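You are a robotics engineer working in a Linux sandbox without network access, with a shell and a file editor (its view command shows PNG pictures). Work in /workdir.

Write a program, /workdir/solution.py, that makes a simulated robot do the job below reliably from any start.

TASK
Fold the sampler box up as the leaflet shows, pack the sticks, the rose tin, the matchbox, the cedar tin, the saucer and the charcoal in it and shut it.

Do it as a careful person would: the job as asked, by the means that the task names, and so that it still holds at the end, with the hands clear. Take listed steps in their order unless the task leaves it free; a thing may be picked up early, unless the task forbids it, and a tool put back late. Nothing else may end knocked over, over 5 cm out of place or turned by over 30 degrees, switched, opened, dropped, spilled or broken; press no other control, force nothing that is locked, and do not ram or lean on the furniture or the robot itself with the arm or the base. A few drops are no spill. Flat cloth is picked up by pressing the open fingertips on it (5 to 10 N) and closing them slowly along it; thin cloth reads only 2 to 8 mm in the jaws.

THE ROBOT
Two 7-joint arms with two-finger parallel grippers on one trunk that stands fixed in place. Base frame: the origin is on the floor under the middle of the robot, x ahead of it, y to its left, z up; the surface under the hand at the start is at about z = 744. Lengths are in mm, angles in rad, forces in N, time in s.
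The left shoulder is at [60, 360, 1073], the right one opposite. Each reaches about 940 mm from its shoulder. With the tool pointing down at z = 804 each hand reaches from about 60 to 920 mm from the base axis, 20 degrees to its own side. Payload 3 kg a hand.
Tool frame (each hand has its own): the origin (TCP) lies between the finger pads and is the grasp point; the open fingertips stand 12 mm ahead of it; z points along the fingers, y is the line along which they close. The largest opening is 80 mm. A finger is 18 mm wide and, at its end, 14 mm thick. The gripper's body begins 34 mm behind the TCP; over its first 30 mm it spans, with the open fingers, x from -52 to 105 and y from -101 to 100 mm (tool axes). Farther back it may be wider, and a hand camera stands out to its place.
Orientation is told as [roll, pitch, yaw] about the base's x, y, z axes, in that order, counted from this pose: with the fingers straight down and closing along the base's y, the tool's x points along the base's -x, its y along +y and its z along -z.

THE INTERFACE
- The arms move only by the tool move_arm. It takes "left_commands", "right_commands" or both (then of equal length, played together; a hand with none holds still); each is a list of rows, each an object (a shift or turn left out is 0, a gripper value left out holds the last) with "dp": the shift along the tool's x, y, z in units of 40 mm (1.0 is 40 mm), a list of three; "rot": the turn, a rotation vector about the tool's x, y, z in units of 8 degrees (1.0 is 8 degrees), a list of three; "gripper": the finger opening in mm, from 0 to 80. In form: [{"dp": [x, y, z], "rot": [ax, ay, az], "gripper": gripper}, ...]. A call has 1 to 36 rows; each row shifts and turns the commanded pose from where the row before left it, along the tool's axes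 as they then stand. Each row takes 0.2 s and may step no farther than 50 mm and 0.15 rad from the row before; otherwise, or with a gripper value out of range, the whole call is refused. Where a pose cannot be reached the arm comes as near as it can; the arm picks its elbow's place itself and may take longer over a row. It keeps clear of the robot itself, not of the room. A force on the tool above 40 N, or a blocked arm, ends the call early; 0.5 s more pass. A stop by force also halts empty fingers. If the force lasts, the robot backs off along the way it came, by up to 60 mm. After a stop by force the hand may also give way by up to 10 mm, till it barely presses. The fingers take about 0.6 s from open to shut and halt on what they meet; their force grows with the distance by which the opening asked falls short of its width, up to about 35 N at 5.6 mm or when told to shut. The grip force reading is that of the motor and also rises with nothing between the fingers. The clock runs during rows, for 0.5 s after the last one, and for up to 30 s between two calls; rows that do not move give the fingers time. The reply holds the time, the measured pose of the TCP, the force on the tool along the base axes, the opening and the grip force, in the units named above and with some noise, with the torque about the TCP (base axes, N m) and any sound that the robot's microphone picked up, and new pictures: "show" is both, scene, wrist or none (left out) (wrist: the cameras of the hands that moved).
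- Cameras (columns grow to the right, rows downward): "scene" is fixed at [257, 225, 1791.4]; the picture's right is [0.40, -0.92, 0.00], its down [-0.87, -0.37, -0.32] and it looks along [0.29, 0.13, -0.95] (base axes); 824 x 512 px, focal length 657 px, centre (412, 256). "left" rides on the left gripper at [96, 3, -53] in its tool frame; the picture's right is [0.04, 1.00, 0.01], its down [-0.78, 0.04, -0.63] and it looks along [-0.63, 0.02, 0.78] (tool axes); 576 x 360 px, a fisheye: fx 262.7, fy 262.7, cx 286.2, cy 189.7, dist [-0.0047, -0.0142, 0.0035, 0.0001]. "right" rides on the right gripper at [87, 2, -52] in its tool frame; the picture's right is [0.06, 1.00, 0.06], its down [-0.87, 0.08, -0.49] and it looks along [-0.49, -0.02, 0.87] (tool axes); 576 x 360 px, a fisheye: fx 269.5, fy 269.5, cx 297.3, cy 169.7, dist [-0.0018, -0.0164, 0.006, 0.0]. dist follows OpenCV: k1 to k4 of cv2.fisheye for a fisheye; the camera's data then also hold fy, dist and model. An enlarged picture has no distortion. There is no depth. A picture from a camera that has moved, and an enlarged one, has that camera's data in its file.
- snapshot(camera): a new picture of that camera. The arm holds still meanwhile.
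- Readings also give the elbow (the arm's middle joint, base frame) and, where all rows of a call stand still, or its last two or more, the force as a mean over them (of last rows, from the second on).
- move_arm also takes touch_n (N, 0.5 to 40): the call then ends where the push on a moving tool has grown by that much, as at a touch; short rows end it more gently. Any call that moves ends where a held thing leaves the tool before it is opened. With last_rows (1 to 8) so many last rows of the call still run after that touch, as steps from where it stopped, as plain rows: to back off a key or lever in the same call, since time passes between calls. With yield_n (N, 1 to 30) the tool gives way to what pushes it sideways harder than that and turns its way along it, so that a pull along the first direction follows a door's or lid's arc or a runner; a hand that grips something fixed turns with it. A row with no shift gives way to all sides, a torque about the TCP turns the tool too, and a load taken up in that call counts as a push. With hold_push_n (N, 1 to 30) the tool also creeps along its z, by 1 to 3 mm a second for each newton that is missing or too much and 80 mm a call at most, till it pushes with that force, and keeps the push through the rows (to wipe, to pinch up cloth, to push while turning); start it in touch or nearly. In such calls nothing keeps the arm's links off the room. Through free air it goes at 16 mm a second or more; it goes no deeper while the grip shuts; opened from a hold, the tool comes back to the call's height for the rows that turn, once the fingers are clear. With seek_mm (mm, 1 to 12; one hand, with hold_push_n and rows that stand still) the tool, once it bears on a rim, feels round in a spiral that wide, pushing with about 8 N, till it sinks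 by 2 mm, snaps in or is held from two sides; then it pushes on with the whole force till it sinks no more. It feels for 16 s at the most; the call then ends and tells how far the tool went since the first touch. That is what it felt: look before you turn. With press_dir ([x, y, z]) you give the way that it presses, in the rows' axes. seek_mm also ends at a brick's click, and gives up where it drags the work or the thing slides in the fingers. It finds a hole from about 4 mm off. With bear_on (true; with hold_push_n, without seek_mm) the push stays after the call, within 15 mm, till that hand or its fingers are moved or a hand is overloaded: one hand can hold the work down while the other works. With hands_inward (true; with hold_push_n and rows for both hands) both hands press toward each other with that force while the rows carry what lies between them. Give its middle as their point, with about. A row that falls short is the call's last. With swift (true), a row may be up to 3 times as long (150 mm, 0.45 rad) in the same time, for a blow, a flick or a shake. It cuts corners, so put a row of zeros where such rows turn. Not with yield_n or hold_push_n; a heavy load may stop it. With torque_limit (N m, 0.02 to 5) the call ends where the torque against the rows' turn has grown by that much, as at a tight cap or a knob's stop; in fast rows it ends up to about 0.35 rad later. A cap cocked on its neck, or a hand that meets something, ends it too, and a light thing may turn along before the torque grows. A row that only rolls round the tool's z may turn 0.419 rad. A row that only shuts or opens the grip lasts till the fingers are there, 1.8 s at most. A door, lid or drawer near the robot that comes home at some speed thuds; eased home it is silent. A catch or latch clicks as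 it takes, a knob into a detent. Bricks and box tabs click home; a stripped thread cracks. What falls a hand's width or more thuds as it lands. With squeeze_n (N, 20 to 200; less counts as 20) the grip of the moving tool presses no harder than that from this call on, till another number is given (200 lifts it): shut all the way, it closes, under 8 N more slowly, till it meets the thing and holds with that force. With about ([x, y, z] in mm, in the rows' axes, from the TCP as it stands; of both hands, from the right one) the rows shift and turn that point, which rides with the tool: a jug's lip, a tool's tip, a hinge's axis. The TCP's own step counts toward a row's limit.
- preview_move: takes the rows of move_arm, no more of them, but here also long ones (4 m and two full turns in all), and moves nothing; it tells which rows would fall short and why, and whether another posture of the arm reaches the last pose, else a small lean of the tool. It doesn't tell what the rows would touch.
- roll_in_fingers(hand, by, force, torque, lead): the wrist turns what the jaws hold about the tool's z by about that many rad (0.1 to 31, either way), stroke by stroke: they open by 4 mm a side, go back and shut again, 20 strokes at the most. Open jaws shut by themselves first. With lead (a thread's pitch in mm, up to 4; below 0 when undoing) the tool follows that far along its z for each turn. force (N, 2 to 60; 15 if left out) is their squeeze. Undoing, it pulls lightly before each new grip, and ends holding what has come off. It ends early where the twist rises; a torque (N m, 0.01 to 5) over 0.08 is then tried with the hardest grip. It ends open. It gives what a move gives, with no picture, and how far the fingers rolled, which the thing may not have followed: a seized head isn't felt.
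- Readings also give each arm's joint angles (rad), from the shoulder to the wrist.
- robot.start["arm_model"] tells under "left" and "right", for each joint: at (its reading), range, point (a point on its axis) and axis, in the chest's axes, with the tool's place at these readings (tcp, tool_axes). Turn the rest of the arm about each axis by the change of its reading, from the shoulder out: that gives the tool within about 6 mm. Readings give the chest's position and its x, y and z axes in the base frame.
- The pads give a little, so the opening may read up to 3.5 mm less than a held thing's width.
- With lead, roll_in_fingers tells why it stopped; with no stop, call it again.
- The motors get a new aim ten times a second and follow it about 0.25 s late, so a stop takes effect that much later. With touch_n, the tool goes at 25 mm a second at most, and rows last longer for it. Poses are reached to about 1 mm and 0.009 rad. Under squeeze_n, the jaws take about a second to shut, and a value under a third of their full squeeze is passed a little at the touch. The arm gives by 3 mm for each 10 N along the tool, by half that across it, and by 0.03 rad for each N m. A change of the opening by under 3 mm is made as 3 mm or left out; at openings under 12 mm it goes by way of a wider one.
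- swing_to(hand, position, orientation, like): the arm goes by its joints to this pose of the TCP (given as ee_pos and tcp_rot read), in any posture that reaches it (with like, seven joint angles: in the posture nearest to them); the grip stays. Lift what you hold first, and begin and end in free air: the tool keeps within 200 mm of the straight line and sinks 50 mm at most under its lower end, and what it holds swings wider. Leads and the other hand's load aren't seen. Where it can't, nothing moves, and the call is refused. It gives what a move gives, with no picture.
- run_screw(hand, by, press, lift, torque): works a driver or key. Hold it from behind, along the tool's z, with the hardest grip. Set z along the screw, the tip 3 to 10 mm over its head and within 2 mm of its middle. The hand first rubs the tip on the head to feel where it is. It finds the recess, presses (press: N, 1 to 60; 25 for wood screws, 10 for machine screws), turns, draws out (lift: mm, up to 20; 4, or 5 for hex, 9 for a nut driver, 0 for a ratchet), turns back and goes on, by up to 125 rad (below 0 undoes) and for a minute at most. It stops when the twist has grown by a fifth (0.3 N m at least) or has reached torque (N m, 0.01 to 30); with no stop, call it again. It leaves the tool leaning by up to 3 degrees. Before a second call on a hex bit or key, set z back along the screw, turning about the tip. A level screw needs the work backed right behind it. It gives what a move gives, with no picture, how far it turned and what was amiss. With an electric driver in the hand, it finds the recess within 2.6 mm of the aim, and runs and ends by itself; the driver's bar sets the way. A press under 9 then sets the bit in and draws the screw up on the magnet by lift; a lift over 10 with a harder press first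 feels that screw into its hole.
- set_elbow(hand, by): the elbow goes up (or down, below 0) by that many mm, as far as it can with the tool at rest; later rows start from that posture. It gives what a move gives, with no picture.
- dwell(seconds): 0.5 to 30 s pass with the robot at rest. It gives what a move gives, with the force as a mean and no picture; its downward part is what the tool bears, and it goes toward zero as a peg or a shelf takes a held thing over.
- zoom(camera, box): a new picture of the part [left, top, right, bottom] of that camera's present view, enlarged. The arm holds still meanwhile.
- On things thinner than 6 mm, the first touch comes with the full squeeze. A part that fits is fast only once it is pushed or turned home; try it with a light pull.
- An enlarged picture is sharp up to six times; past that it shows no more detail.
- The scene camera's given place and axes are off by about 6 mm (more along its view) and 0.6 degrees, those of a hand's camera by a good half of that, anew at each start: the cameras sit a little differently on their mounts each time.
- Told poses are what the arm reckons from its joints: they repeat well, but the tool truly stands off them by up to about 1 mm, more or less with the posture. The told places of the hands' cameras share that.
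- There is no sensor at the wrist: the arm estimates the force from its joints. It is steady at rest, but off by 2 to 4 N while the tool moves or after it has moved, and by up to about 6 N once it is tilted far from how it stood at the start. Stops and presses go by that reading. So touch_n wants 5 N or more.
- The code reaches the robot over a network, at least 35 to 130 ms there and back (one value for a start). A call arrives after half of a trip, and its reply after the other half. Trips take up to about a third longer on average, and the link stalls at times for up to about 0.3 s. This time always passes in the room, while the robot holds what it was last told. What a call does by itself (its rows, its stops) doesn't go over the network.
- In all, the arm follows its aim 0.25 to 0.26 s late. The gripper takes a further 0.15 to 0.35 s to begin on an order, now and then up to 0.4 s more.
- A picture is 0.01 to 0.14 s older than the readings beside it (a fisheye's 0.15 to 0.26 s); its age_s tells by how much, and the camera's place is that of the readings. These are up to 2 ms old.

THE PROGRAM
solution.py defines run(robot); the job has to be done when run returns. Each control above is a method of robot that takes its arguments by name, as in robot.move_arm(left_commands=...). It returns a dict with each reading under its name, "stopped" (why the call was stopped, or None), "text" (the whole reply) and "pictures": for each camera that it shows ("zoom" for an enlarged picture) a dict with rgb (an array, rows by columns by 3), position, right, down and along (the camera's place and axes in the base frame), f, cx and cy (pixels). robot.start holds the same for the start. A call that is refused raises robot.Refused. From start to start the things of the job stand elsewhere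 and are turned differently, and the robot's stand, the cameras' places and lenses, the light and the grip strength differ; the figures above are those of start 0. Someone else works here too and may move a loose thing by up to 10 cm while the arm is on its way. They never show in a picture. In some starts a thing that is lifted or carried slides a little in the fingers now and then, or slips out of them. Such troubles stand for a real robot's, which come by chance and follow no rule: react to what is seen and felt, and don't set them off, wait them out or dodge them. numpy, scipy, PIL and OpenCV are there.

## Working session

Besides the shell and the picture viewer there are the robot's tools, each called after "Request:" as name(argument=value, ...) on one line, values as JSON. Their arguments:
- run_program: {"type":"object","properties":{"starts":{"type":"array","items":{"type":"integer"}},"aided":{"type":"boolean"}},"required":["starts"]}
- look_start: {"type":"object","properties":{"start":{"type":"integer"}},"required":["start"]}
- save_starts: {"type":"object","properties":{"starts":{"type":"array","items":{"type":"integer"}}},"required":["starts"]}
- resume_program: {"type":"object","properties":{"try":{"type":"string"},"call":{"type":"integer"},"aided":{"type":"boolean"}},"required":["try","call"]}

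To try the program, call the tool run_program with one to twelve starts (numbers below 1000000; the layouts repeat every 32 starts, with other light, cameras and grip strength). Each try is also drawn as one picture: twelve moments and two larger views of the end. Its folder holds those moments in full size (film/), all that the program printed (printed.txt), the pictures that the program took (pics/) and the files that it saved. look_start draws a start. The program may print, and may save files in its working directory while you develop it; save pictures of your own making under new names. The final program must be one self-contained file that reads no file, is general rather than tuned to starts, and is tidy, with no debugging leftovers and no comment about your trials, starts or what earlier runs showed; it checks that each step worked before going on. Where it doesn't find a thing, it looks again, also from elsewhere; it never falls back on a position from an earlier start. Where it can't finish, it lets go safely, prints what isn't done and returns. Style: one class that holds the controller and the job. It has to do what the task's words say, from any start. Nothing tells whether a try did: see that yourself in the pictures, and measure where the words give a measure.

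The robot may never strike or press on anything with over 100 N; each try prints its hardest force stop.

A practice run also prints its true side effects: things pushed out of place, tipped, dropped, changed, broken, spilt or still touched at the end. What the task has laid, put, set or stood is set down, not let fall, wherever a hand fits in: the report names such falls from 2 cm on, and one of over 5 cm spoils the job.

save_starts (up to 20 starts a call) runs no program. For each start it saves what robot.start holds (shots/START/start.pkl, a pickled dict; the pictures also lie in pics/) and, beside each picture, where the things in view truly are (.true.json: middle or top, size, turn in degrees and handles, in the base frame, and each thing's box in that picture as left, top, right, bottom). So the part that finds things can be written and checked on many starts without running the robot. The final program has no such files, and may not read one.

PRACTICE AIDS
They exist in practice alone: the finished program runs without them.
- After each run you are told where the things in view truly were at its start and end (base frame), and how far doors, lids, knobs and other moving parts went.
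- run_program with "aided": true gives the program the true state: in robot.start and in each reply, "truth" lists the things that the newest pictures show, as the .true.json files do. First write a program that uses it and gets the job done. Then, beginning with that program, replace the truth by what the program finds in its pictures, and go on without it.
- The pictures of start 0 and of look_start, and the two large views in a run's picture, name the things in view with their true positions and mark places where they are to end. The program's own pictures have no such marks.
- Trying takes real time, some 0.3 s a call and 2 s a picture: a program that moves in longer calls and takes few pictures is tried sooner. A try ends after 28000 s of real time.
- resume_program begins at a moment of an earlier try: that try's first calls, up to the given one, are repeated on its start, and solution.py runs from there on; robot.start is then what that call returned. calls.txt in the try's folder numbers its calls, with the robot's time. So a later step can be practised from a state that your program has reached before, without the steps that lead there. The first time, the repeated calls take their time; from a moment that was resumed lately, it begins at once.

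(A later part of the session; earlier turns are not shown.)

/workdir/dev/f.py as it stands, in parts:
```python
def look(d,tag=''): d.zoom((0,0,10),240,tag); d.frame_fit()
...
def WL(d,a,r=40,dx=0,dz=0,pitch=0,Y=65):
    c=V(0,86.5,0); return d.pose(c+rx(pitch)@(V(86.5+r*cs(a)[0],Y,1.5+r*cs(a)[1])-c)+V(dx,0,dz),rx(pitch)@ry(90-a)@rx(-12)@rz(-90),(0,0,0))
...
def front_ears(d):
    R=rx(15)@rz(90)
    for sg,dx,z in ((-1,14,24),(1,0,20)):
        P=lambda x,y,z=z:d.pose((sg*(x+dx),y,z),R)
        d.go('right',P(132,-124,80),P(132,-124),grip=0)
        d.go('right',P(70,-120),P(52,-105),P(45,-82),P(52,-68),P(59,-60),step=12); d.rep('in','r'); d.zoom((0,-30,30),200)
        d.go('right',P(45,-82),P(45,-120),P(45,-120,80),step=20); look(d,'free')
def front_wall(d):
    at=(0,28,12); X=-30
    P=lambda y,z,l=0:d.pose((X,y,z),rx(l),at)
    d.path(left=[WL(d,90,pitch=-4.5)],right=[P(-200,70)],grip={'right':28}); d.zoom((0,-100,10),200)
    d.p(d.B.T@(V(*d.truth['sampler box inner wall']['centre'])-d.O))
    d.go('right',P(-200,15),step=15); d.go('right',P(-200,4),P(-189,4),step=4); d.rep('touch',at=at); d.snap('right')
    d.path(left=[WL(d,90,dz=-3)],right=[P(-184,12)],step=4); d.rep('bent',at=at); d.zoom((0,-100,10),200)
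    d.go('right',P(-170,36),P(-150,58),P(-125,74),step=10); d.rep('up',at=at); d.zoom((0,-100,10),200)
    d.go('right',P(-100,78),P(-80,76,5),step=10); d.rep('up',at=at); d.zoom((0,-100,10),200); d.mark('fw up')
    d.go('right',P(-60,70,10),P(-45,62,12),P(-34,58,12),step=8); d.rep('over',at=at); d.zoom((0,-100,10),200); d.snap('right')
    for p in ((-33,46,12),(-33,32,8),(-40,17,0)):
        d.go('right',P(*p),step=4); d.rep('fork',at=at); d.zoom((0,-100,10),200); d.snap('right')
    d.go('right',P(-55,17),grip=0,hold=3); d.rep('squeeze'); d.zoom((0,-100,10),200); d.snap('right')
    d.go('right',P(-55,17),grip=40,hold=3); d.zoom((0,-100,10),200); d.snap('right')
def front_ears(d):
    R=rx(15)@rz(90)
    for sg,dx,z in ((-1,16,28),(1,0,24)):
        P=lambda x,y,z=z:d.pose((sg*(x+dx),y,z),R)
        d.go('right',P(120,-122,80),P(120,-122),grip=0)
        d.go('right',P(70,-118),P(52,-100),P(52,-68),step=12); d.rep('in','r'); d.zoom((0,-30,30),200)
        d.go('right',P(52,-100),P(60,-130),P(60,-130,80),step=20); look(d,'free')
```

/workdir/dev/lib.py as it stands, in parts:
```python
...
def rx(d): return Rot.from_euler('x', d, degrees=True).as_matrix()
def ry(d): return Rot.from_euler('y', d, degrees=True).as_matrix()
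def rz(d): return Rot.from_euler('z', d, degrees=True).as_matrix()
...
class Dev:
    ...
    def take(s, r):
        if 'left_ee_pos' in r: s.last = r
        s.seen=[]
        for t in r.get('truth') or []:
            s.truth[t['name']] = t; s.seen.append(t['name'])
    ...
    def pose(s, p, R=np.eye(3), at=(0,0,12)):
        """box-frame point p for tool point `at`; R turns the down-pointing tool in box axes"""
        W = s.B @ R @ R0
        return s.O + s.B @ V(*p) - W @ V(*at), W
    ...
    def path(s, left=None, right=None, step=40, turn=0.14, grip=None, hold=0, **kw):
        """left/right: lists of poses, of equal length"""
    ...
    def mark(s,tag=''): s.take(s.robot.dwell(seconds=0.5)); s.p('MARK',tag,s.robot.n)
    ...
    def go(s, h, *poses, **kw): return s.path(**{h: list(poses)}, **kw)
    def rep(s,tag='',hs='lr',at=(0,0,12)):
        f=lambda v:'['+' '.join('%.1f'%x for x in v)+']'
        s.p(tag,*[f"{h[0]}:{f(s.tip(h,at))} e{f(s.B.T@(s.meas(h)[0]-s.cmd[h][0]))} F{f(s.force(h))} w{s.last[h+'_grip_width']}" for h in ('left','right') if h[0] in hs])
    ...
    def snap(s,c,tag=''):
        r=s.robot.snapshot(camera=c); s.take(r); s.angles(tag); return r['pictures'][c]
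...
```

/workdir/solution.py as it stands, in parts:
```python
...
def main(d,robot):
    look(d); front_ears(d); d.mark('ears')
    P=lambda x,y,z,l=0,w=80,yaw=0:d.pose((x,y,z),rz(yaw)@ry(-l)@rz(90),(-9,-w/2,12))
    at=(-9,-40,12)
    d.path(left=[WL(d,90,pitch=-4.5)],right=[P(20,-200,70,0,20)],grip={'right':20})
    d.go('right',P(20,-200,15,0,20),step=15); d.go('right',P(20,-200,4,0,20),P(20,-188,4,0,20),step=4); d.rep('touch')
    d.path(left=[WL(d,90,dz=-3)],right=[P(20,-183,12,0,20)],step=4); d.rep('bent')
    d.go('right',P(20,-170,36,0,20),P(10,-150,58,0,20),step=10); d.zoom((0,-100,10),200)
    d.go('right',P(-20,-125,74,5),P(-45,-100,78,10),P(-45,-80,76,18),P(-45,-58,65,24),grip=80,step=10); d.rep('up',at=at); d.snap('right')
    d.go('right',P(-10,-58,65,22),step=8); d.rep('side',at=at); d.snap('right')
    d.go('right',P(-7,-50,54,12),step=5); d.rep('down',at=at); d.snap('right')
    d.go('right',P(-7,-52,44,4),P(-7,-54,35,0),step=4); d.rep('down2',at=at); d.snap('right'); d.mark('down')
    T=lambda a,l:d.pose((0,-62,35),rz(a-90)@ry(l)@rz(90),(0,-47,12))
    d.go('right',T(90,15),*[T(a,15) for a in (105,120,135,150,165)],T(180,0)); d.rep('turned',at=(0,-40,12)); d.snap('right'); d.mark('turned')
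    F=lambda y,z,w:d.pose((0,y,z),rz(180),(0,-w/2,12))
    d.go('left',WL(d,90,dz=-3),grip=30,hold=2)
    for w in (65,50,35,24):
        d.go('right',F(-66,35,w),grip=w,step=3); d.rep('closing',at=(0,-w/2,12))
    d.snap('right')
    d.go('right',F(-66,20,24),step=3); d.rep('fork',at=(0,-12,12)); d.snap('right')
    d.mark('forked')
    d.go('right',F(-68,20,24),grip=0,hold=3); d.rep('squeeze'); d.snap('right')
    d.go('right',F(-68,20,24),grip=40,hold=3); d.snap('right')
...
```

View /workdir/out/a.png

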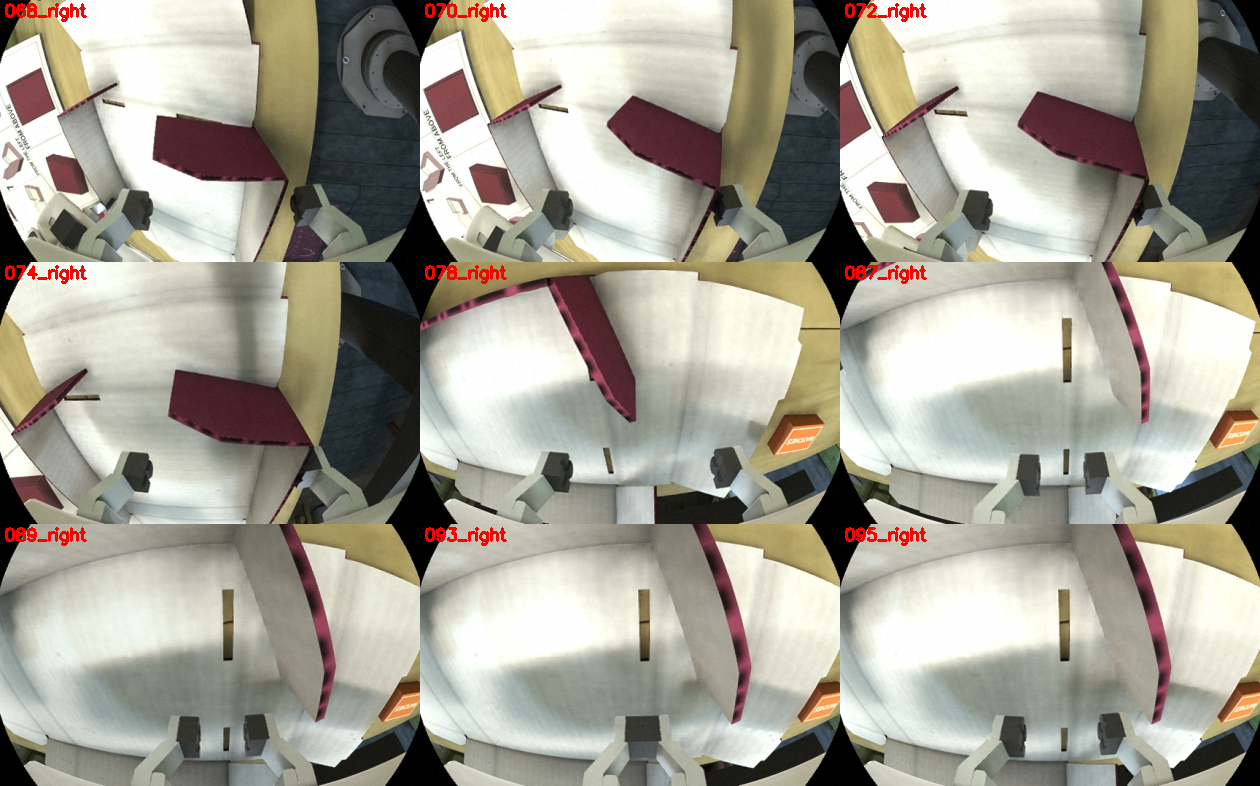

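```bash
cd /workdir; cp dev/m.py dev/j1.py; cat > dev/m.py <<'E'
def main(d,robot):
    look(d)
    P=lambda x,z=38:d.pose((x,-20,z),ry(-10)@rz(90),(0,40,12))
    d.go('right',P(-125,90),P(-125),grip=80); d.snap('right','start')
    for x,t in ((-88,0),(-88,0),(-88,0),(-88,10),(-88,30),(-82,0),(-82,10)):
        d.go('right',P(x),step=10); d.rep('in','r',at=(0,40,12)); d.snap('right')
        if t: d.take(robot.dwell(seconds=t)); d.rep('held','r',at=(0,40,12))
        d.go('right',P(-125),step=10); d.snap('right','free %s %s'%(x,t))
    d.take(robot.dwell(seconds=20)); d.snap('right','later')
E
dev/mk dev/m.py 038_start19 47
```

```text
(no output)
```

Request:
resume_program(try="038_start19", call=47, aided=true)

```text
start 19: the program ran to its end; ended at 163 s after 37 calls; force stops 0; side effects: sampler right side is still touched; picture: runs/039_start19/film.png
truly, at the start (base frame, mm): sampler box middle [532.0, -71.0, 739.0], turned -15.0 degrees; sticks middle [502.0, -563.0, 748.0], turned -30.0 degrees; sampler box inside top [532.0, -69.0, 741.0], turned -15.0 degrees; rose tin middle [621.0, -540.0, 749.0], turned 9.0 degrees; matchbox middle [433.0, -312.0, 746.0], turned 71.0 degrees; cedar tin middle [674.0, -407.0, 749.0], turned 176.0 degrees; saucer middle [564.0, -416.0, 746.0], turned -179.0 degrees; charcoal middle [598.0, -337.0, 748.0], turned -97.0 degrees; sampler box left side middle [424.0, -41.0, 739.0], turned to 0.0 degrees (shut 90.0, open 0.0); sampler box left back ear middle [454.0, 65.0, 739.0], turned to 0.0 degrees (shut 90.0, open 0.0); sampler box back wall middle [561.0, 37.0, 739.0], turned to -0.0 degrees (shut 90.0, open 0.0); sampler box left front ear middle [395.0, -150.0, 739.0], turned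 to -0.0 degrees (shut 90.0, open 0.0); sampler box front wall middle [502.0, -178.0, 739.0], turned to -0.0 degrees (shut 90.0, open 0.0); sampler box right side middle [639.0, -100.0, 739.0], turned to 0.0 degrees (shut 90.0, open 0.0); sampler box right back ear middle [668.0, 7.0, 739.0], turned to 0.0 degrees (shut 90.0, open 0.0); sampler box wall top middle [495.0, -205.0, 739.0], turned to -0.0 degrees (shut 90.0, open 0.0)
truly, at the end (base frame, mm): sampler box middle [518.0, -70.0, 739.0], turned -13.0 degrees; sticks middle [502.0, -563.0, 748.0], turned -30.0 degrees; sampler box inside top [518.0, -68.0, 741.0], turned -13.0 degrees; rose tin middle [621.0, -540.0, 749.0], turned 9.0 degrees; matchbox middle [433.0, -312.0, 746.0], turned 71.0 degrees; cedar tin middle [674.0, -407.0, 749.0], turned 176.0 degrees; saucer middle [564.0, -416.0, 746.0], turned -179.0 degrees; charcoal middle [598.0, -337.0, 748.0], turned -97.0 degrees; sampler box left side middle [422.0, -47.0, 761.0], turned to 61.7 degrees (shut 90.0, open 0.0); sampler box right back ear middle [628.0, 18.0, 764.0], turned to -0.1 degrees (shut 90.0, open 0.0); sampler box right side middle [602.0, -90.0, 764.0], turned to 89.9 degrees (shut 90.0, open 0.0); sampler box left front ear middle [426.0, -142.0, 774.0], turned to 73.7 degrees (shut 90.0, open 0.0); sampler box back wall middle [544.0, 39.0, 739.0], turned to 0.0 degrees (shut 90.0, open 0.0); sampler box left back ear middle [448.0, 61.0, 761.0], turned to 0.0 degrees (shut 90.0, open 0.0); sampler box front wall middle [492.0, -178.0, 739.0], turned to -0.0 degrees (shut 90.0, open 0.0); sampler box wall top middle [486.0, -205.0, 739.0], turned to 0.8 degrees (shut 90.0, open 0.0)
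truly, parts that move: sampler box left side turns from 90 (shut) to 0 (open) degrees: 0 at the start, 0 to 92 on the way, 61.7 at the end; sampler box left back ear turns from 90 (shut) to 0 (open) degrees: 0 at the start, 0 to 0 on the way, 0 at the end; sampler box back wall turns from 90 (shut) to 0 (open) degrees: -0 at the start, -0 to -0 on the way, 0 at the end; sampler box left front ear turns from 90 (shut) to 0 (open) degrees: -0 at the start, -0 to 146.7 on the way, 73.7 at the end; sampler box front wall turns from 90 (shut) to 0 (open) degrees: -0 at the start, -0 to -0 on the way, -0 at the end; sampler box right side turns from 90 (shut) to 0 (open) degrees: 0 at the start, 0 to 90.6 on the way, 89.9 at the end; sampler box right back ear turns from 90 (shut) to 0 (open) degrees: 0 at the start, -0.1 to 0 on the way, -0.1 at the end; sampler box wall top turns from 90 (shut) to 0 (open) degrees: -0 at the start, -0 to 0.8 on the way, 0.8 at the end
```

```bash
cd /workdir; P=9 W=420 dev/show 3; sed -n 58,70p runs/038_start19/calls.txt | cut -c1-200
```

```text
runs/039_start19
   >>  IW=0 LFE=74 RFE=71 RS=90 WT=1 box[ 0.3 -0.5  1. ] yaw-13.0 tilt0
   >> start LFE=74 LS=55 RS=90 WT=1 box[ 0.3 -0.6  1. ] yaw-13.0 tilt0
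in r:[-89.3 -19.7 37.2] e[-1.3 0.3 -0.9] F[-1.3 3.0 -0.4] w79.9
   >>  LFE=74 LS=86 RFE=71 RS=90 box[ 1.2 -0.4  1. ] yaw-13.0 tilt0
   >> free -88 0 LFE=74 LS=62 RS=90 WT=1 box[ 0.3 -0.6  1. ] yaw-13.0 tilt0
in r:[-89.2 -19.9 37.5] e[-1.2 0.1 -0.6] F[-2.4 2.3 1.1] w79.9
   >>  LFE=74 LS=85 RFE=71 RS=90 box[ 1.2 -0.4  1. ] yaw-13.0 tilt0
   >> free -88 0 LFE=74 LS=62 RS=90 WT=1 box[ 1.2 -0.4  1. ] yaw-13.0 tilt0
in r:[-88.9 -20.1 37.4] e[-0.9 0.0 -0.7] F[-2.4 2.6 -0.9] w79.9
   >>  LFE=74 LS=86 RFE=71 RS=90 box[ 1.2 -0.4  1. ] yaw-13.0 tilt0
   >> free -88 0 LFE=74 LS=62 RS=90 WT=1 box[ 0.3 -0.6  1. ] yaw-13.0 tilt0
in r:[-89.3 -19.6 37.4] e[-1.3 0.5 -0.7] F[-1.0 1.2 -1.8] w79.9
   >>  LFE=74 LS=85 RFE=71 RS=90 box[ 1.2 -0.4  1. ] yaw-13.0 tilt0
held r:[-88.8 -20.3 37.2] e[-0.8 -0.3 -0.8] F[-1.3 2.3 -1.1] w79.9
   >> free -88 10 LFE=74 LS=62 RS=90 WT=1 box[ 1.2 -0.4  1. ] yaw-13.0 tilt0
in r:[-89.2 -20.1 37.7] e[-1.2 -0.1 -0.4] F[-1.5 2.1 -0.1] w79.9
   >>  LFE=74 LS=85 RFE=71 RS=90 box[ 1.5 -1.3  1. ] yaw-13.0 tilt0
held r:[-89.3 -20.1 37.8] e[-1.3 -0.1 -0.3] F[-1.1 1.9 -0.1] w79.9
   >> free -88 30 LFE=74 LS=62 RS=90 WT=1 box[ 1.2 -0.4  1. ] yaw-13.0 tilt0
in r:[-83.3 -20.1 37.3] e[-1.2 0.0 -0.9] F[-4.0 1.1 1.0] w79.9
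   >>  LFE=74 LS=92 RFE=71 RS=90 box[ 2.4 -1.1  1. ] yaw-13.0 tilt0
   >> free -82 0 LFE=74 LS=62 RS=90 WT=1 box[ 1.2 -0.4  1. ] yaw-13.0 tilt0
in r:[-83.4 -20.1 37.2] e[-1.3 -0.0 -1.0] F[-3.5 -0.2 -1.4] w79.9
   >>  LFE=74 LS=92 RFE=71 RS=90 box[ 2.2 -0.1  1. ] yaw-13.0 tilt0
held r:[-83.2 -20.2 37.2] e[-1.1 -0.1 -1.0] F[-2.6 0.2 -1.0] w79.9
   >> free -82 10 LFE=74 LS=62 RS=90 WT=1 box[ 1.2 -0.4  1. ] yaw-13.0 tilt0
   >> later LFE=74 LS=62 RS=90 WT=1 box[ 0.3 -0.6  1. ] yaw-13.0 tilt0
58 81.4 s move_arm
59 81.5 s snapshot
60 82.9 s move_arm
61 82.9 s snapshot
62 84.0 s dwell
63 87.9 s move_arm
64 88.0 s snapshot
65 89.0 s dwell
66 91.0 s move_arm
67 92.4 s move_arm
68 93.6 s move_arm
69 94.8 s move_arm
70 96.3 s move_arm
```

```bash
cd /workdir
sed -i 's/P(70,-118),P(52,-100),P(52,-68),step=12/P(70,-118),P(45,-100),P(43,-78),step=12/; s/d.go(.right.,P(52,-100),P(60,-130),P(60,-130,80),step=20)/d.go("right",P(45,-100),P(60,-135),P(60,-135,80),step=20)/' dev/f.py
python3 - <<'E'
s=open('/workdir/dev/j1.py').read()
a=s.index("    d.path(left=[WL(d,90,pitch"); b=s.index("    d.go('right',P(-10,-58,65,22)")
s=s[:a]+'''    Q=lambda y,z,l=15:d.pose((20,y,z),rx(l)@rz(90),(-9,0,12))
    d.path(left=[WL(d,90,pitch=-4.5)],right=[Q(-200,70)],grip={'right':10})
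    d.go('right',Q(-200,15),step=15); d.go('right',Q(-200,4),Q(-185,4),step=4); d.rep('touch')
    d.path(left=[WL(d,90,dz=-3)],right=[Q(-180,10)],step=4); d.rep('bent')
    d.go('right',Q(-176,25),Q(-168,40),step=10); d.rep('lift'); d.snap('right')
    d.go('right',Q(-157,50),Q(-135,64),Q(-110,76),Q(-90,84),step=10); d.rep('lift'); d.snap('right')
    d.go('right',Q(-75,82),Q(-60,72),step=10); d.rep('roll'); d.snap('right')
    d.go('right',P(-45,-58,65,24),grip=80,step=10); d.rep('up',at=at); d.snap('right')
'''+s[b:]
open('/workdir/dev/m.py','w').write(s)
E
dev/mk dev/m.py 032_start19 34
```

```text
(no output)
```

Request:
resume_program(try="032_start19", call=34, aided=true)

```text
start 19: the program ran to its end; ended at 105 s after 48 calls; force stops 0; side effects: sampler right side is still touched; picture: runs/040_start19/film.png
truly, at the start (base frame, mm): sampler box middle [532.0, -71.0, 739.0], turned -15.0 degrees; sticks middle [502.0, -563.0, 748.0], turned -30.0 degrees; sampler box inside top [532.0, -69.0, 741.0], turned -15.0 degrees; rose tin middle [621.0, -540.0, 749.0], turned 9.0 degrees; matchbox middle [433.0, -312.0, 746.0], turned 71.0 degrees; cedar tin middle [674.0, -407.0, 749.0], turned 176.0 degrees; saucer middle [564.0, -416.0, 746.0], turned -179.0 degrees; charcoal middle [598.0, -337.0, 748.0], turned -97.0 degrees; sampler box left side middle [424.0, -41.0, 739.0], turned to 0.0 degrees (shut 90.0, open 0.0); sampler box left back ear middle [454.0, 65.0, 739.0], turned to 0.0 degrees (shut 90.0, open 0.0); sampler box back wall middle [561.0, 37.0, 739.0], turned to -0.0 degrees (shut 90.0, open 0.0); sampler box left front ear middle [395.0, -150.0, 739.0], turned to -0.0 degrees (shut 90.0, open 0.0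); sampler box front wall middle [502.0, -178.0, 739.0], turned to -0.0 degrees (shut 90.0, open 0.0); sampler box right side middle [639.0, -100.0, 739.0], turned to 0.0 degrees (shut 90.0, open 0.0); sampler box right back ear middle [668.0, 7.0, 739.0], turned to 0.0 degrees (shut 90.0, open 0.0); sampler box wall top middle [495.0, -205.0, 739.0], turned to -0.0 degrees (shut 90.0, open 0.0)
truly, at the end (base frame, mm): sampler box middle [516.0, -70.0, 739.0], turned -13.0 degrees; sticks middle [502.0, -563.0, 748.0], turned -30.0 degrees; sampler box inside top [516.0, -68.0, 741.0], turned -13.0 degrees; rose tin middle [621.0, -540.0, 749.0], turned 9.0 degrees; matchbox middle [433.0, -312.0, 746.0], turned 71.0 degrees; cedar tin middle [674.0, -407.0, 749.0], turned 176.0 degrees; saucer middle [564.0, -416.0, 746.0], turned -179.0 degrees; charcoal middle [598.0, -337.0, 748.0], turned -97.0 degrees; sampler box front wall middle [490.0, -178.0, 739.0], turned to 0.0 degrees (shut 90.0, open 0.0); sampler box right back ear middle [634.0, 16.0, 762.0], turned to -0.1 degrees (shut 90.0, open 0.0); sampler box wall top middle [484.0, -205.0, 741.0], turned to 37.1 degrees (shut 90.0, open 0.0); sampler box right side middle [608.0, -92.0, 762.0], turned to 69.7 degrees (shut 90.0, open 0.0); sampler box right front ear middle [563.0, -182.0, 771.0], turned to 58.8 degrees (shut 90.0, open 0.0); sampler box left front ear middle [417.0, -150.0, 772.0], turned to 51.7 degrees (shut 90.0, open 0.0); sampler box inner wall middle [479.0, -226.0, 758.0], turned to 0.1 degrees (shut 90.0, open 0.0); sampler box back wall middle [542.0, 38.0, 739.0], turned to -0.0 degrees (shut 90.0, open 0.0)
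truly, parts that move: sampler box left side turns from 90 (shut) to 0 (open) degrees: 0 at the start, 0 to 68.8 on the way, 59.5 at the end; sampler box left back ear turns from 90 (shut) to 0 (open) degrees: 0 at the start, 0 to 0 on the way, 0 at the end; sampler box back wall turns from 90 (shut) to 0 (open) degrees: -0 at the start, -0 to 2.5 on the way, -0 at the end; sampler box left front ear turns from 90 (shut) to 0 (open) degrees: -0 at the start, -0 to 124.7 on the way, 51.7 at the end; sampler box front wall turns from 90 (shut) to 0 (open) degrees: -0 at the start, -0 to 7.1 on the way, 0 at the end; sampler box right side turns from 90 (shut) to 0 (open) degrees: 0 at the start, 0 to 92.3 on the way, 69.7 at the end; sampler box right back ear turns from 90 (shut) to 0 (open) degrees: 0 at the start, -0.1 to 0 on the way, -0.1 at the end; sampler box wall top turns from 90 (shut) to 0 (open) degrees: -0 at the start, -0 to 37.3 on the way, 37.1 at the end
```

```bash
cd /workdir; P=12 W=400 dev/show 4
```

```text
runs/040_start19
   >>  LS=61 RS=89 box[ 0. -0.  1.] yaw-13.0 tilt0
in r:[-59.7 -77.9 27.8] e[-0.7 0.1 -0.2] F[2.5 -1.6 0.1] w0.0
   >>  IW=0 LFE=124 LS=68 RS=90 WT=1 box[1.9 0.4 1. ] yaw-14.0 tilt0
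   >> free IW=0 LFE=63 LS=61 RS=90 WT=1 box[1.9 0.4 1. ] yaw-13.0 tilt0
in r:[42.1 -77.9 24.0] e[-0.9 0.1 0.0] F[1.7 -0.1 -1.5] w0.0
   >>  IW=0 LFE=63 RFE=118 RS=90 WT=1 box[-0.2  0.1  1. ] yaw-14.0 tilt0
   >> free IW=0 LFE=63 RFE=59 RS=90 WT=1 box[ 0.1 -0.9  1. ] yaw-13.0 tilt0
MARK ears 47
touch l:[87.3 64.9 33.2] e[0.8 -0.2 1.7] F[0.7 -1.3 1.8] w2.9 r:[19.8 -196.3 2.4] e[-0.2 -2.6 0.7] F[1.0 -6.0 7.5] w10.1
bent l:[88.3 64.5 31.2] e[1.8 2.0 4.4] F[0.4 6.0 4.5] w2.9 r:[19.2 -191.0 6.5] e[-0.8 -2.3 -1.2] F[2.1 -4.9 -0.2] w10.1
lift l:[88.1 62.9 31.3] e[1.6 0.6 4.5] F[2.4 1.8 4.0] w2.9 r:[19.2 -176.9 35.7] e[-0.8 -0.2 -2.0] F[0.8 -1.1 -3.5] w10.1
   >>  BW=1 FW=7 IW=14 LFE=63 RFE=59 RS=88 WT=30 box[ 0.2 -0.4  2. ] yaw-13.0 tilt1
lift l:[87.4 61.1 31.0] e[0.9 -1.5 4.2] F[-2.6 2.7 7.0] w2.9 r:[19.1 -97.8 80.7] e[-0.8 0.9 -1.0] F[0.9 0.3 -1.5] w10.1
   >>  LFE=63 RFE=59 RS=90 WT=37 box[ 0.4 -1.3  1. ] yaw-13.0 tilt0
roll l:[87.5 61.1 31.0] e[1.0 -1.5 4.2] F[-1.0 -0.0 3.9] w2.9 r:[19.2 -68.5 69.1] e[-0.8 0.2 -0.6] F[2.2 0.3 0.6] w10.1
   >>  LFE=63 RFE=59 RS=90 WT=37 box[ 0.4 -1.3  1. ] yaw-13.0 tilt0
up l:[47.5 52.4 32.6] e[1.0 -1.5 4.2] F[-1.8 1.3 4.5] w2.9 r:[-46.0 -57.4 65.0] e[-1.0 0.6 -0.2] F[4.4 1.7 -0.8] w79.6
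   >>  LFE=62 LS=32 RS=90 WT=37 box[ 0.4 -1.3  1. ] yaw-14.0 tilt0
side l:[52.2 56.1 32.1] e[5.4 2.8 4.2] F[8.9 3.2 2.3] w2.9 r:[-15.8 -57.8 67.7] e[-5.8 -0.2 4.5] F[-13.4 -0.4 21.2] w79.9
   >>  LFE=62 LS=57 RS=92 WT=37 box[8.2 0.5 1. ] yaw-12.0 tilt0
down l:[52.7 58.0 32.0] e[6.0 4.4 4.2] F[8.9 7.4 4.0] w2.9 r:[-10.6 -52.7 56.8] e[-3.3 -3.6 4.2] F[-7.9 -11.2 16.6] w79.9
   >>  LFE=62 LS=61 RS=92 WT=37 box[8.5 3.6 1. ] yaw-13.0 tilt0
down2 l:[52.7 58.0 32.0] e[6.0 4.4 4.2] F[10.1 6.8 3.2] w2.9 r:[-10.2 -53.6 38.5] e[-2.7 -0.2 4.5] F[-7.7 -1.5 15.5] w79.9
   >>  LFE=62 LS=59 RS=92 WT=37 box[8.5 3.6 1. ] yaw-13.0 tilt0
MARK down 66
turned l:[48.4 61.8 30.5] e[1.9 -0.8 4.0] F[1.8 0.4 4.5] w2.9 r:[-0.7 -68.8 34.6] e[-0.4 0.2 -0.4] F[1.2 4.0 1.1] w79.9
   >>  LFE=52 RFE=59 RS=90 WT=37 box[ 2.4 -0.9  1. ] yaw-13.0 tilt0
MARK turned 69
closing l:[55.9 61.8 30.6] e[1.9 -0.8 4.0] F[1.0 0.3 -2.4] w29.9 r:[0.1 -65.6 33.9] e[0.2 0.4 -1.0] F[-0.0 1.9 0.3] w64.8
closing l:[63.4 61.8 30.7] e[1.9 -0.8 4.1] F[0.9 0.3 -2.2] w29.9 r:[-0.4 -65.3 33.9] e[-0.3 0.7 -1.1] F[0.9 0.9 0.8] w49.7
closing l:[70.9 61.8 30.7] e[1.9 -0.8 4.0] F[0.9 0.4 -2.4] w29.9 r:[-0.7 -65.5 33.7] e[-0.6 0.6 -1.2] F[2.0 0.4 -0.4] w34.9
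closing l:[76.4 61.7 30.7] e[1.9 -0.8 4.0] F[0.9 0.6 -2.2] w29.9 r:[-0.2 -65.4 33.9] e[-0.1 0.6 -1.1] F[1.8 2.6 -0.6] w23.8
   >>  LFE=52 RFE=59 RS=71 WT=37 box[-0.8 -0.6  1. ] yaw-13.0 tilt0
fork l:[76.4 61.6 30.7] e[1.9 -0.9 4.0] F[1.0 0.3 -2.2] w29.9 r:[0.1 -64.8 19.7] e[0.1 1.2 -0.3] F[0.6 1.8 2.2] w23.8
   >>  LFE=52 RFE=59 RS=70 WT=37 box[-1.7 -0.8  1. ] yaw-13.0 tilt0
MARK forked 78
squeeze l:[88.4 61.7 30.8] e[1.9 -0.8 4.0] F[1.0 0.6 -2.3] w29.9 r:[-0.1 -79.2 19.4] e[-0.0 0.9 -0.6] F[3.3 3.6 0.5] w0.0
   >>  LFE=52 RFE=59 RS=70 WT=37 box[-1.7 -0.8  1. ] yaw-13.0 tilt0
   >>  LFE=52 RFE=59 RS=70 WT=37 box[-1.7 -0.8  1. ] yaw-13.0 tilt0
```

View /workdir/out/a.png

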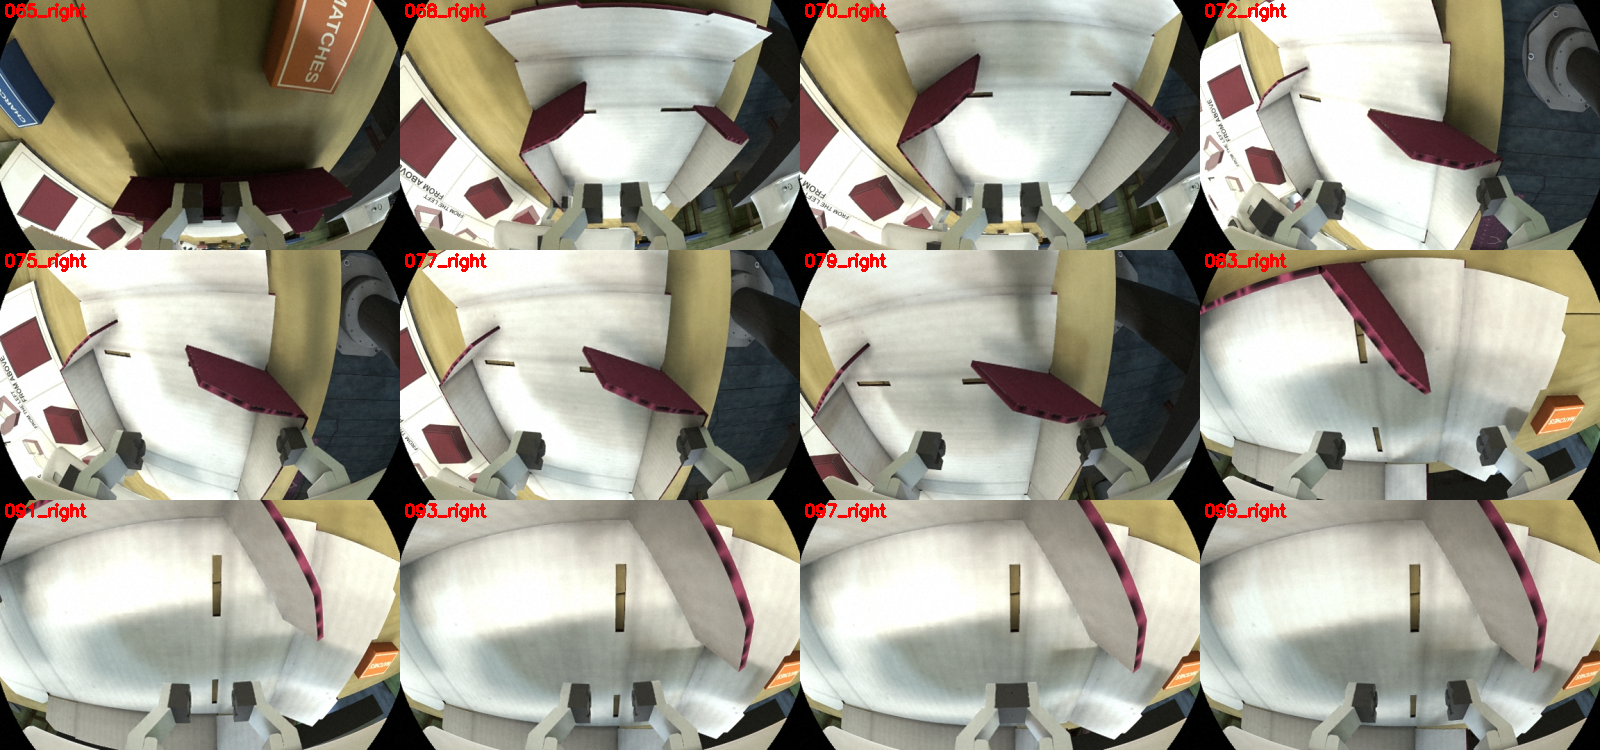

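```bash
cd /workdir; python3 - <<'E'
s=open('/workdir/dev/m.py').read()
s=s.replace("front_ears(d); d.mark('ears')","pass")
s=s.replace("WL(d,90,pitch=-4.5)","WL(d,70,pitch=-4.5)").replace("left=[WL(d,90,dz=-3)],right=[Q(-180,10)]","left=[WL(d,70,dz=-2)],right=[Q(-180,12)]").replace("Q(-200,4),Q(-185,4)","Q(-200,6),Q(-185,6)")
s=s.replace("    d.go('right',Q(-75,82)","    d.go('left',WL(d,80,dz=-2),WL(d,90,dz=-2)); d.snap('right')\n    d.go('right',Q(-75,82)")
s=s.replace("d.go('right',P(-45,-58,65,24),grip=80,step=10)","d.go('right',P(-46,-58,70,0),P(-46,-58,68,12),P(-46,-58,65,24),grip=80,step=10)")
open('/workdir/dev/m.py','w').write(s)
E
dev/mk dev/m.py 040_start19 47
```

```text
(no output)
```

Request:
resume_program(try="040_start19", call=47, aided=true)

```text
start 19: the program ran to its end; ended at 77 s after 10 calls; force stops 1, the hardest at 48 N; side effects: sampler inner is still touched; sampler right side is still touched; sampler leaflet is still touched; picture: runs/041_start19/film.png
truly, at the start (base frame, mm): sampler box middle [532.0, -71.0, 739.0], turned -15.0 degrees; sticks middle [502.0, -563.0, 748.0], turned -30.0 degrees; sampler box inside top [532.0, -69.0, 741.0], turned -15.0 degrees; rose tin middle [621.0, -540.0, 749.0], turned 9.0 degrees; matchbox middle [433.0, -312.0, 746.0], turned 71.0 degrees; cedar tin middle [674.0, -407.0, 749.0], turned 176.0 degrees; saucer middle [564.0, -416.0, 746.0], turned -179.0 degrees; charcoal middle [598.0, -337.0, 748.0], turned -97.0 degrees; sampler box left side middle [424.0, -41.0, 739.0], turned to 0.0 degrees (shut 90.0, open 0.0); sampler box left back ear middle [454.0, 65.0, 739.0], turned to 0.0 degrees (shut 90.0, open 0.0); sampler box back wall middle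 [561.0, 37.0, 739.0], turned to -0.0 degrees (shut 90.0, open 0.0); sampler box left front ear middle [395.0, -150.0, 739.0], turned to -0.0 degrees (shut 90.0, open 0.0); sampler box front wall middle [502.0, -178.0, 739.0], turned to -0.0 degrees (shut 90.0, open 0.0); sampler box right side middle [639.0, -100.0, 739.0], turned to 0.0 degrees (shut 90.0, open 0.0); sampler box right back ear middle [668.0, 7.0, 739.0], turned to 0.0 degrees (shut 90.0, open 0.0); sampler box wall top middle [495.0, -205.0, 739.0], turned to -0.0 degrees (shut 90.0, open 0.0)
truly, at the end (base frame, mm): sampler box middle [518.0, -69.0, 739.0], turned -13.0 degrees; sticks middle [502.0, -563.0, 748.0], turned -30.0 degrees; sampler box inside top [519.0, -67.0, 741.0], turned -13.0 degrees; rose tin middle [621.0, -540.0, 749.0], turned 9.0 degrees; matchbox middle [433.0, -312.0, 746.0], turned 71.0 degrees; cedar tin middle [674.0, -407.0, 749.0], turned 176.0 degrees; saucer middle [564.0, -416.0, 746.0], turned -179.0 degrees; charcoal middle [598.0, -337.0, 748.0], turned -97.0 degrees; sampler box inner wall middle [495.0, -166.0, 818.0], turned to 4.4 degrees (shut 90.0, open 0.0); sampler box wall top middle [496.0, -164.0, 791.0], turned to 5.3 degrees (shut 90.0, open 0.0); sampler box right back ear middle [635.0, 17.0, 763.0], turned to 0.3 degrees (shut 90.0, open 0.0); sampler box right side middle [610.0, -90.0, 763.0], turned to 71.2 degrees (shut 90.0, open 0.0); sampler box front wall middle [497.0, -158.0, 763.0], turned to 77.0 degrees (shut 90.0, open 0.0); sampler box right front ear middle [564.0, -168.0, 772.0], turned to 84.6 degrees (shut 90.0, open 0.0); sampler box left front ear middle [424.0, -136.0, 776.0], turned to 81.7 degrees (shut 90.0, open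 0.0); sampler box back wall middle [544.0, 40.0, 739.0], turned to -0.0 degrees (shut 90.0, open 0.0)
truly, parts that move: sampler box left side turns from 90 (shut) to 0 (open) degrees: 0 at the start, 0 to 68.8 on the way, 60.8 at the end; sampler box left back ear turns from 90 (shut) to 0 (open) degrees: 0 at the start, 0 to 0 on the way, 0 at the end; sampler box back wall turns from 90 (shut) to 0 (open) degrees: -0 at the start, -0.1 to 2.5 on the way, -0 at the end; sampler box left front ear turns from 90 (shut) to 0 (open) degrees: -0 at the start, -0 to 124.7 on the way, 81.7 at the end; sampler box front wall turns from 90 (shut) to 0 (open) degrees: -0 at the start, -0 to 77 on the way, 77 at the end; sampler box right side turns from 90 (shut) to 0 (open) degrees: 0 at the start, 0 to 89.9 on the way, 71.2 at the end; sampler box right back ear turns from 90 (shut) to 0 (open) degrees: 0 at the start, -0.1 to 0.3 on the way, 0.3 at the end; sampler box wall top turns from 90 (shut) to 0 (open) degrees: -0 at the start, -0 to 11.9 on the way, 5.3 at the end
```

```bash
cd /workdir; P=12 W=400 dev/show 4
```

```text
runs/041_start19
   >>  IW=0 LFE=63 RFE=59 RS=90 WT=1 box[ 0.2 -0.4  1. ] yaw-13.0 tilt0
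touch l:[96.7 64.0 32.8] e[0.3 -0.9 3.0] F[-5.3 0.5 6.6] w2.9 r:[19.1 -196.5 2.9] e[-0.9 -2.7 -0.8] F[1.5 -6.6 -0.1] w9.7
bent l:[96.9 63.7 29.5] e[0.3 1.2 3.6] F[-10.4 8.9 9.0] w2.9 r:[19.7 -191.3 9.2] e[-0.3 -2.6 -0.5] F[1.7 -4.2 0.2] w10.1
lift l:[97.0 63.3 29.5] e[0.4 0.8 3.6] F[-12.2 8.4 10.3] w2.9 r:[20.1 -178.0 36.8] e[0.1 -1.3 -0.9] F[1.8 -2.4 -2.1] w10.1
   >>  FW=22 IW=11 LFE=63 RFE=59 RS=72 WT=12 box[0.9 0.8 1. ] yaw-13.0 tilt0
   stopped: stopped in row 11 (left hand): the force on the tool passed its limit at 48 N (the readings are from after the stop); the commanded pose is now the measured one
ABORT l:[96.2 63.4 29.4] e[-0.2 1.0 3.4] F[-4.7 0.6 1.6] w2.9 r:[19.7 -109.5 77.5] e[0.0 0.0 0.0] F[2.7 0.7 0.4] w10.1
   q l [0.065, 1.115, 0.667, 1.304, -0.337, 1.134, -1.096]
   q r [-1.862, -0.443, 2.283, 2.421, 1.203, 0.569, -1.929]
   >>  FW=77 IW=4 LFE=82 RFE=85 RS=71 WT=5 box[-0.   0.6  1. ] yaw-13.0 tilt0
```

View /workdir/out/a.png

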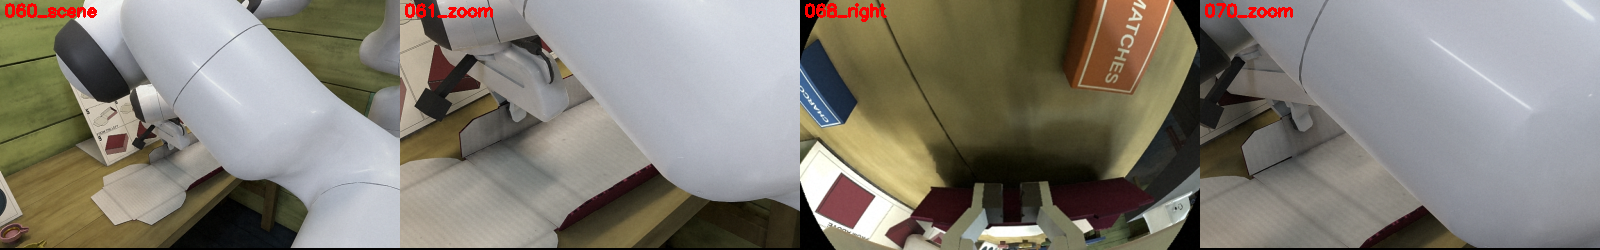

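```bash
cd /workdir; cat >> dev/f.py <<'E'
def front_ears(d):
    R=rx(15)@rz(90)
    P=lambda x,y,z=28:d.pose((-x-16,y,z),R)
    d.go('right',P(120,-122,80),P(120,-122),grip=0)
    d.go('right',P(70,-118),P(45,-100),P(43,-78),step=12)
    d.go('right',P(45,-100),P(60,-135),P(60,-135,80),step=20)
    P=lambda x,y,z=20:d.pose((x,y,z),R)
    d.go('right',P(120,-124,80),P(120,-124))
    d.go('right',P(70,-120),P(52,-105),P(45,-82),P(52,-68),P(59,-60),step=12)
    d.go('right',P(45,-82),P(45,-120),P(45,-120,80),step=20); look(d,'free')
E
python3 - <<'E'
s=open('/workdir/dev/m.py').read()
s=s.replace("look(d); pass","look(d); front_ears(d); d.mark('ears')")
s=s.replace("WL(d,70","WL(d,83").replace("WL(d,80,dz=-2),","")
open('/workdir/dev/m.py','w').write(s)
E
dev/mk dev/m.py 032_start19 34
```

```text
(no output)
```

Request:
resume_program(try="032_start19", call=34, aided=true)

```text
start 19: the program ran to its end; ended at 106 s after 47 calls; force stops 0; side effects: none; picture: runs/042_start19/film.png
truly, at the start (base frame, mm): sampler box middle [532.0, -71.0, 739.0], turned -15.0 degrees; sticks middle [502.0, -563.0, 748.0], turned -30.0 degrees; sampler box inside top [532.0, -69.0, 741.0], turned -15.0 degrees; rose tin middle [621.0, -540.0, 749.0], turned 9.0 degrees; matchbox middle [433.0, -312.0, 746.0], turned 71.0 degrees; cedar tin middle [674.0, -407.0, 749.0], turned 176.0 degrees; saucer middle [564.0, -416.0, 746.0], turned -179.0 degrees; charcoal middle [598.0, -337.0, 748.0], turned -97.0 degrees; sampler box left side middle [424.0, -41.0, 739.0], turned to 0.0 degrees (shut 90.0, open 0.0); sampler box left back ear middle [454.0, 65.0, 739.0], turned to 0.0 degrees (shut 90.0, open 0.0); sampler box back wall middle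 [561.0, 37.0, 739.0], turned to -0.0 degrees (shut 90.0, open 0.0); sampler box left front ear middle [395.0, -150.0, 739.0], turned to -0.0 degrees (shut 90.0, open 0.0); sampler box front wall middle [502.0, -178.0, 739.0], turned to -0.0 degrees (shut 90.0, open 0.0); sampler box right side middle [639.0, -100.0, 739.0], turned to 0.0 degrees (shut 90.0, open 0.0); sampler box right back ear middle [668.0, 7.0, 739.0], turned to 0.0 degrees (shut 90.0, open 0.0); sampler box wall top middle [495.0, -205.0, 739.0], turned to -0.0 degrees (shut 90.0, open 0.0)
truly, at the end (base frame, mm): sampler box middle [524.0, -68.0, 739.0], turned -13.0 degrees; sticks middle [502.0, -563.0, 748.0], turned -30.0 degrees; sampler box inside top [525.0, -66.0, 741.0], turned -13.0 degrees; rose tin middle [621.0, -540.0, 749.0], turned 9.0 degrees; matchbox middle [433.0, -312.0, 746.0], turned 71.0 degrees; cedar tin middle [674.0, -407.0, 749.0], turned 176.0 degrees; saucer middle [564.0, -416.0, 746.0], turned -179.0 degrees; charcoal middle [598.0, -337.0, 748.0], turned -97.0 degrees; sampler box inner wall middle [506.0, -144.0, 766.0], turned to 104.4 degrees (shut 90.0, open 0.0); sampler box front wall middle [504.0, -153.0, 764.0], turned to 89.4 degrees (shut 90.0, open 0.0); sampler box wall top middle [505.0, -150.0, 789.0], turned to 70.4 degrees (shut 90.0, open 0.0); sampler box right back ear middle [635.0, 19.0, 764.0], turned to 0.1 degrees (shut 90.0, open 0.0); sampler box left front ear middle [449.0, -136.0, 765.0], turned to 89.7 degrees (shut 90.0, open 0.0); sampler box right side middle [609.0, -88.0, 764.0], turned to 88.1 degrees (shut 90.0, open 0.0); sampler box right front ear middle [561.0, -163.0, 765.0], turned to 89.7 degrees (shut 90.0,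 open 0.0); sampler box back wall middle [550.0, 40.0, 739.0], turned to -0.0 degrees (shut 90.0, open 0.0)
truly, parts that move: sampler box left side turns from 90 (shut) to 0 (open) degrees: 0 at the start, 0 to 90 on the way, 90 at the end; sampler box left back ear turns from 90 (shut) to 0 (open) degrees: 0 at the start, 0 to 0 on the way, 0 at the end; sampler box back wall turns from 90 (shut) to 0 (open) degrees: -0 at the start, -0 to 2.5 on the way, -0 at the end; sampler box left front ear turns from 90 (shut) to 0 (open) degrees: -0 at the start, -0 to 124.1 on the way, 89.7 at the end; sampler box front wall turns from 90 (shut) to 0 (open) degrees: -0 at the start, -0 to 91.2 on the way, 89.4 at the end; sampler box right side turns from 90 (shut) to 0 (open) degrees: 0 at the start, 0 to 90.2 on the way, 88.1 at the end; sampler box right back ear turns from 90 (shut) to 0 (open) degrees: 0 at the start, -0.1 to 0.1 on the way, 0.1 at the end; sampler box wall top turns from 90 (shut) to 0 (open) degrees: -0 at the start, -0 to 98.4 on the way, 70.4 at the end
```

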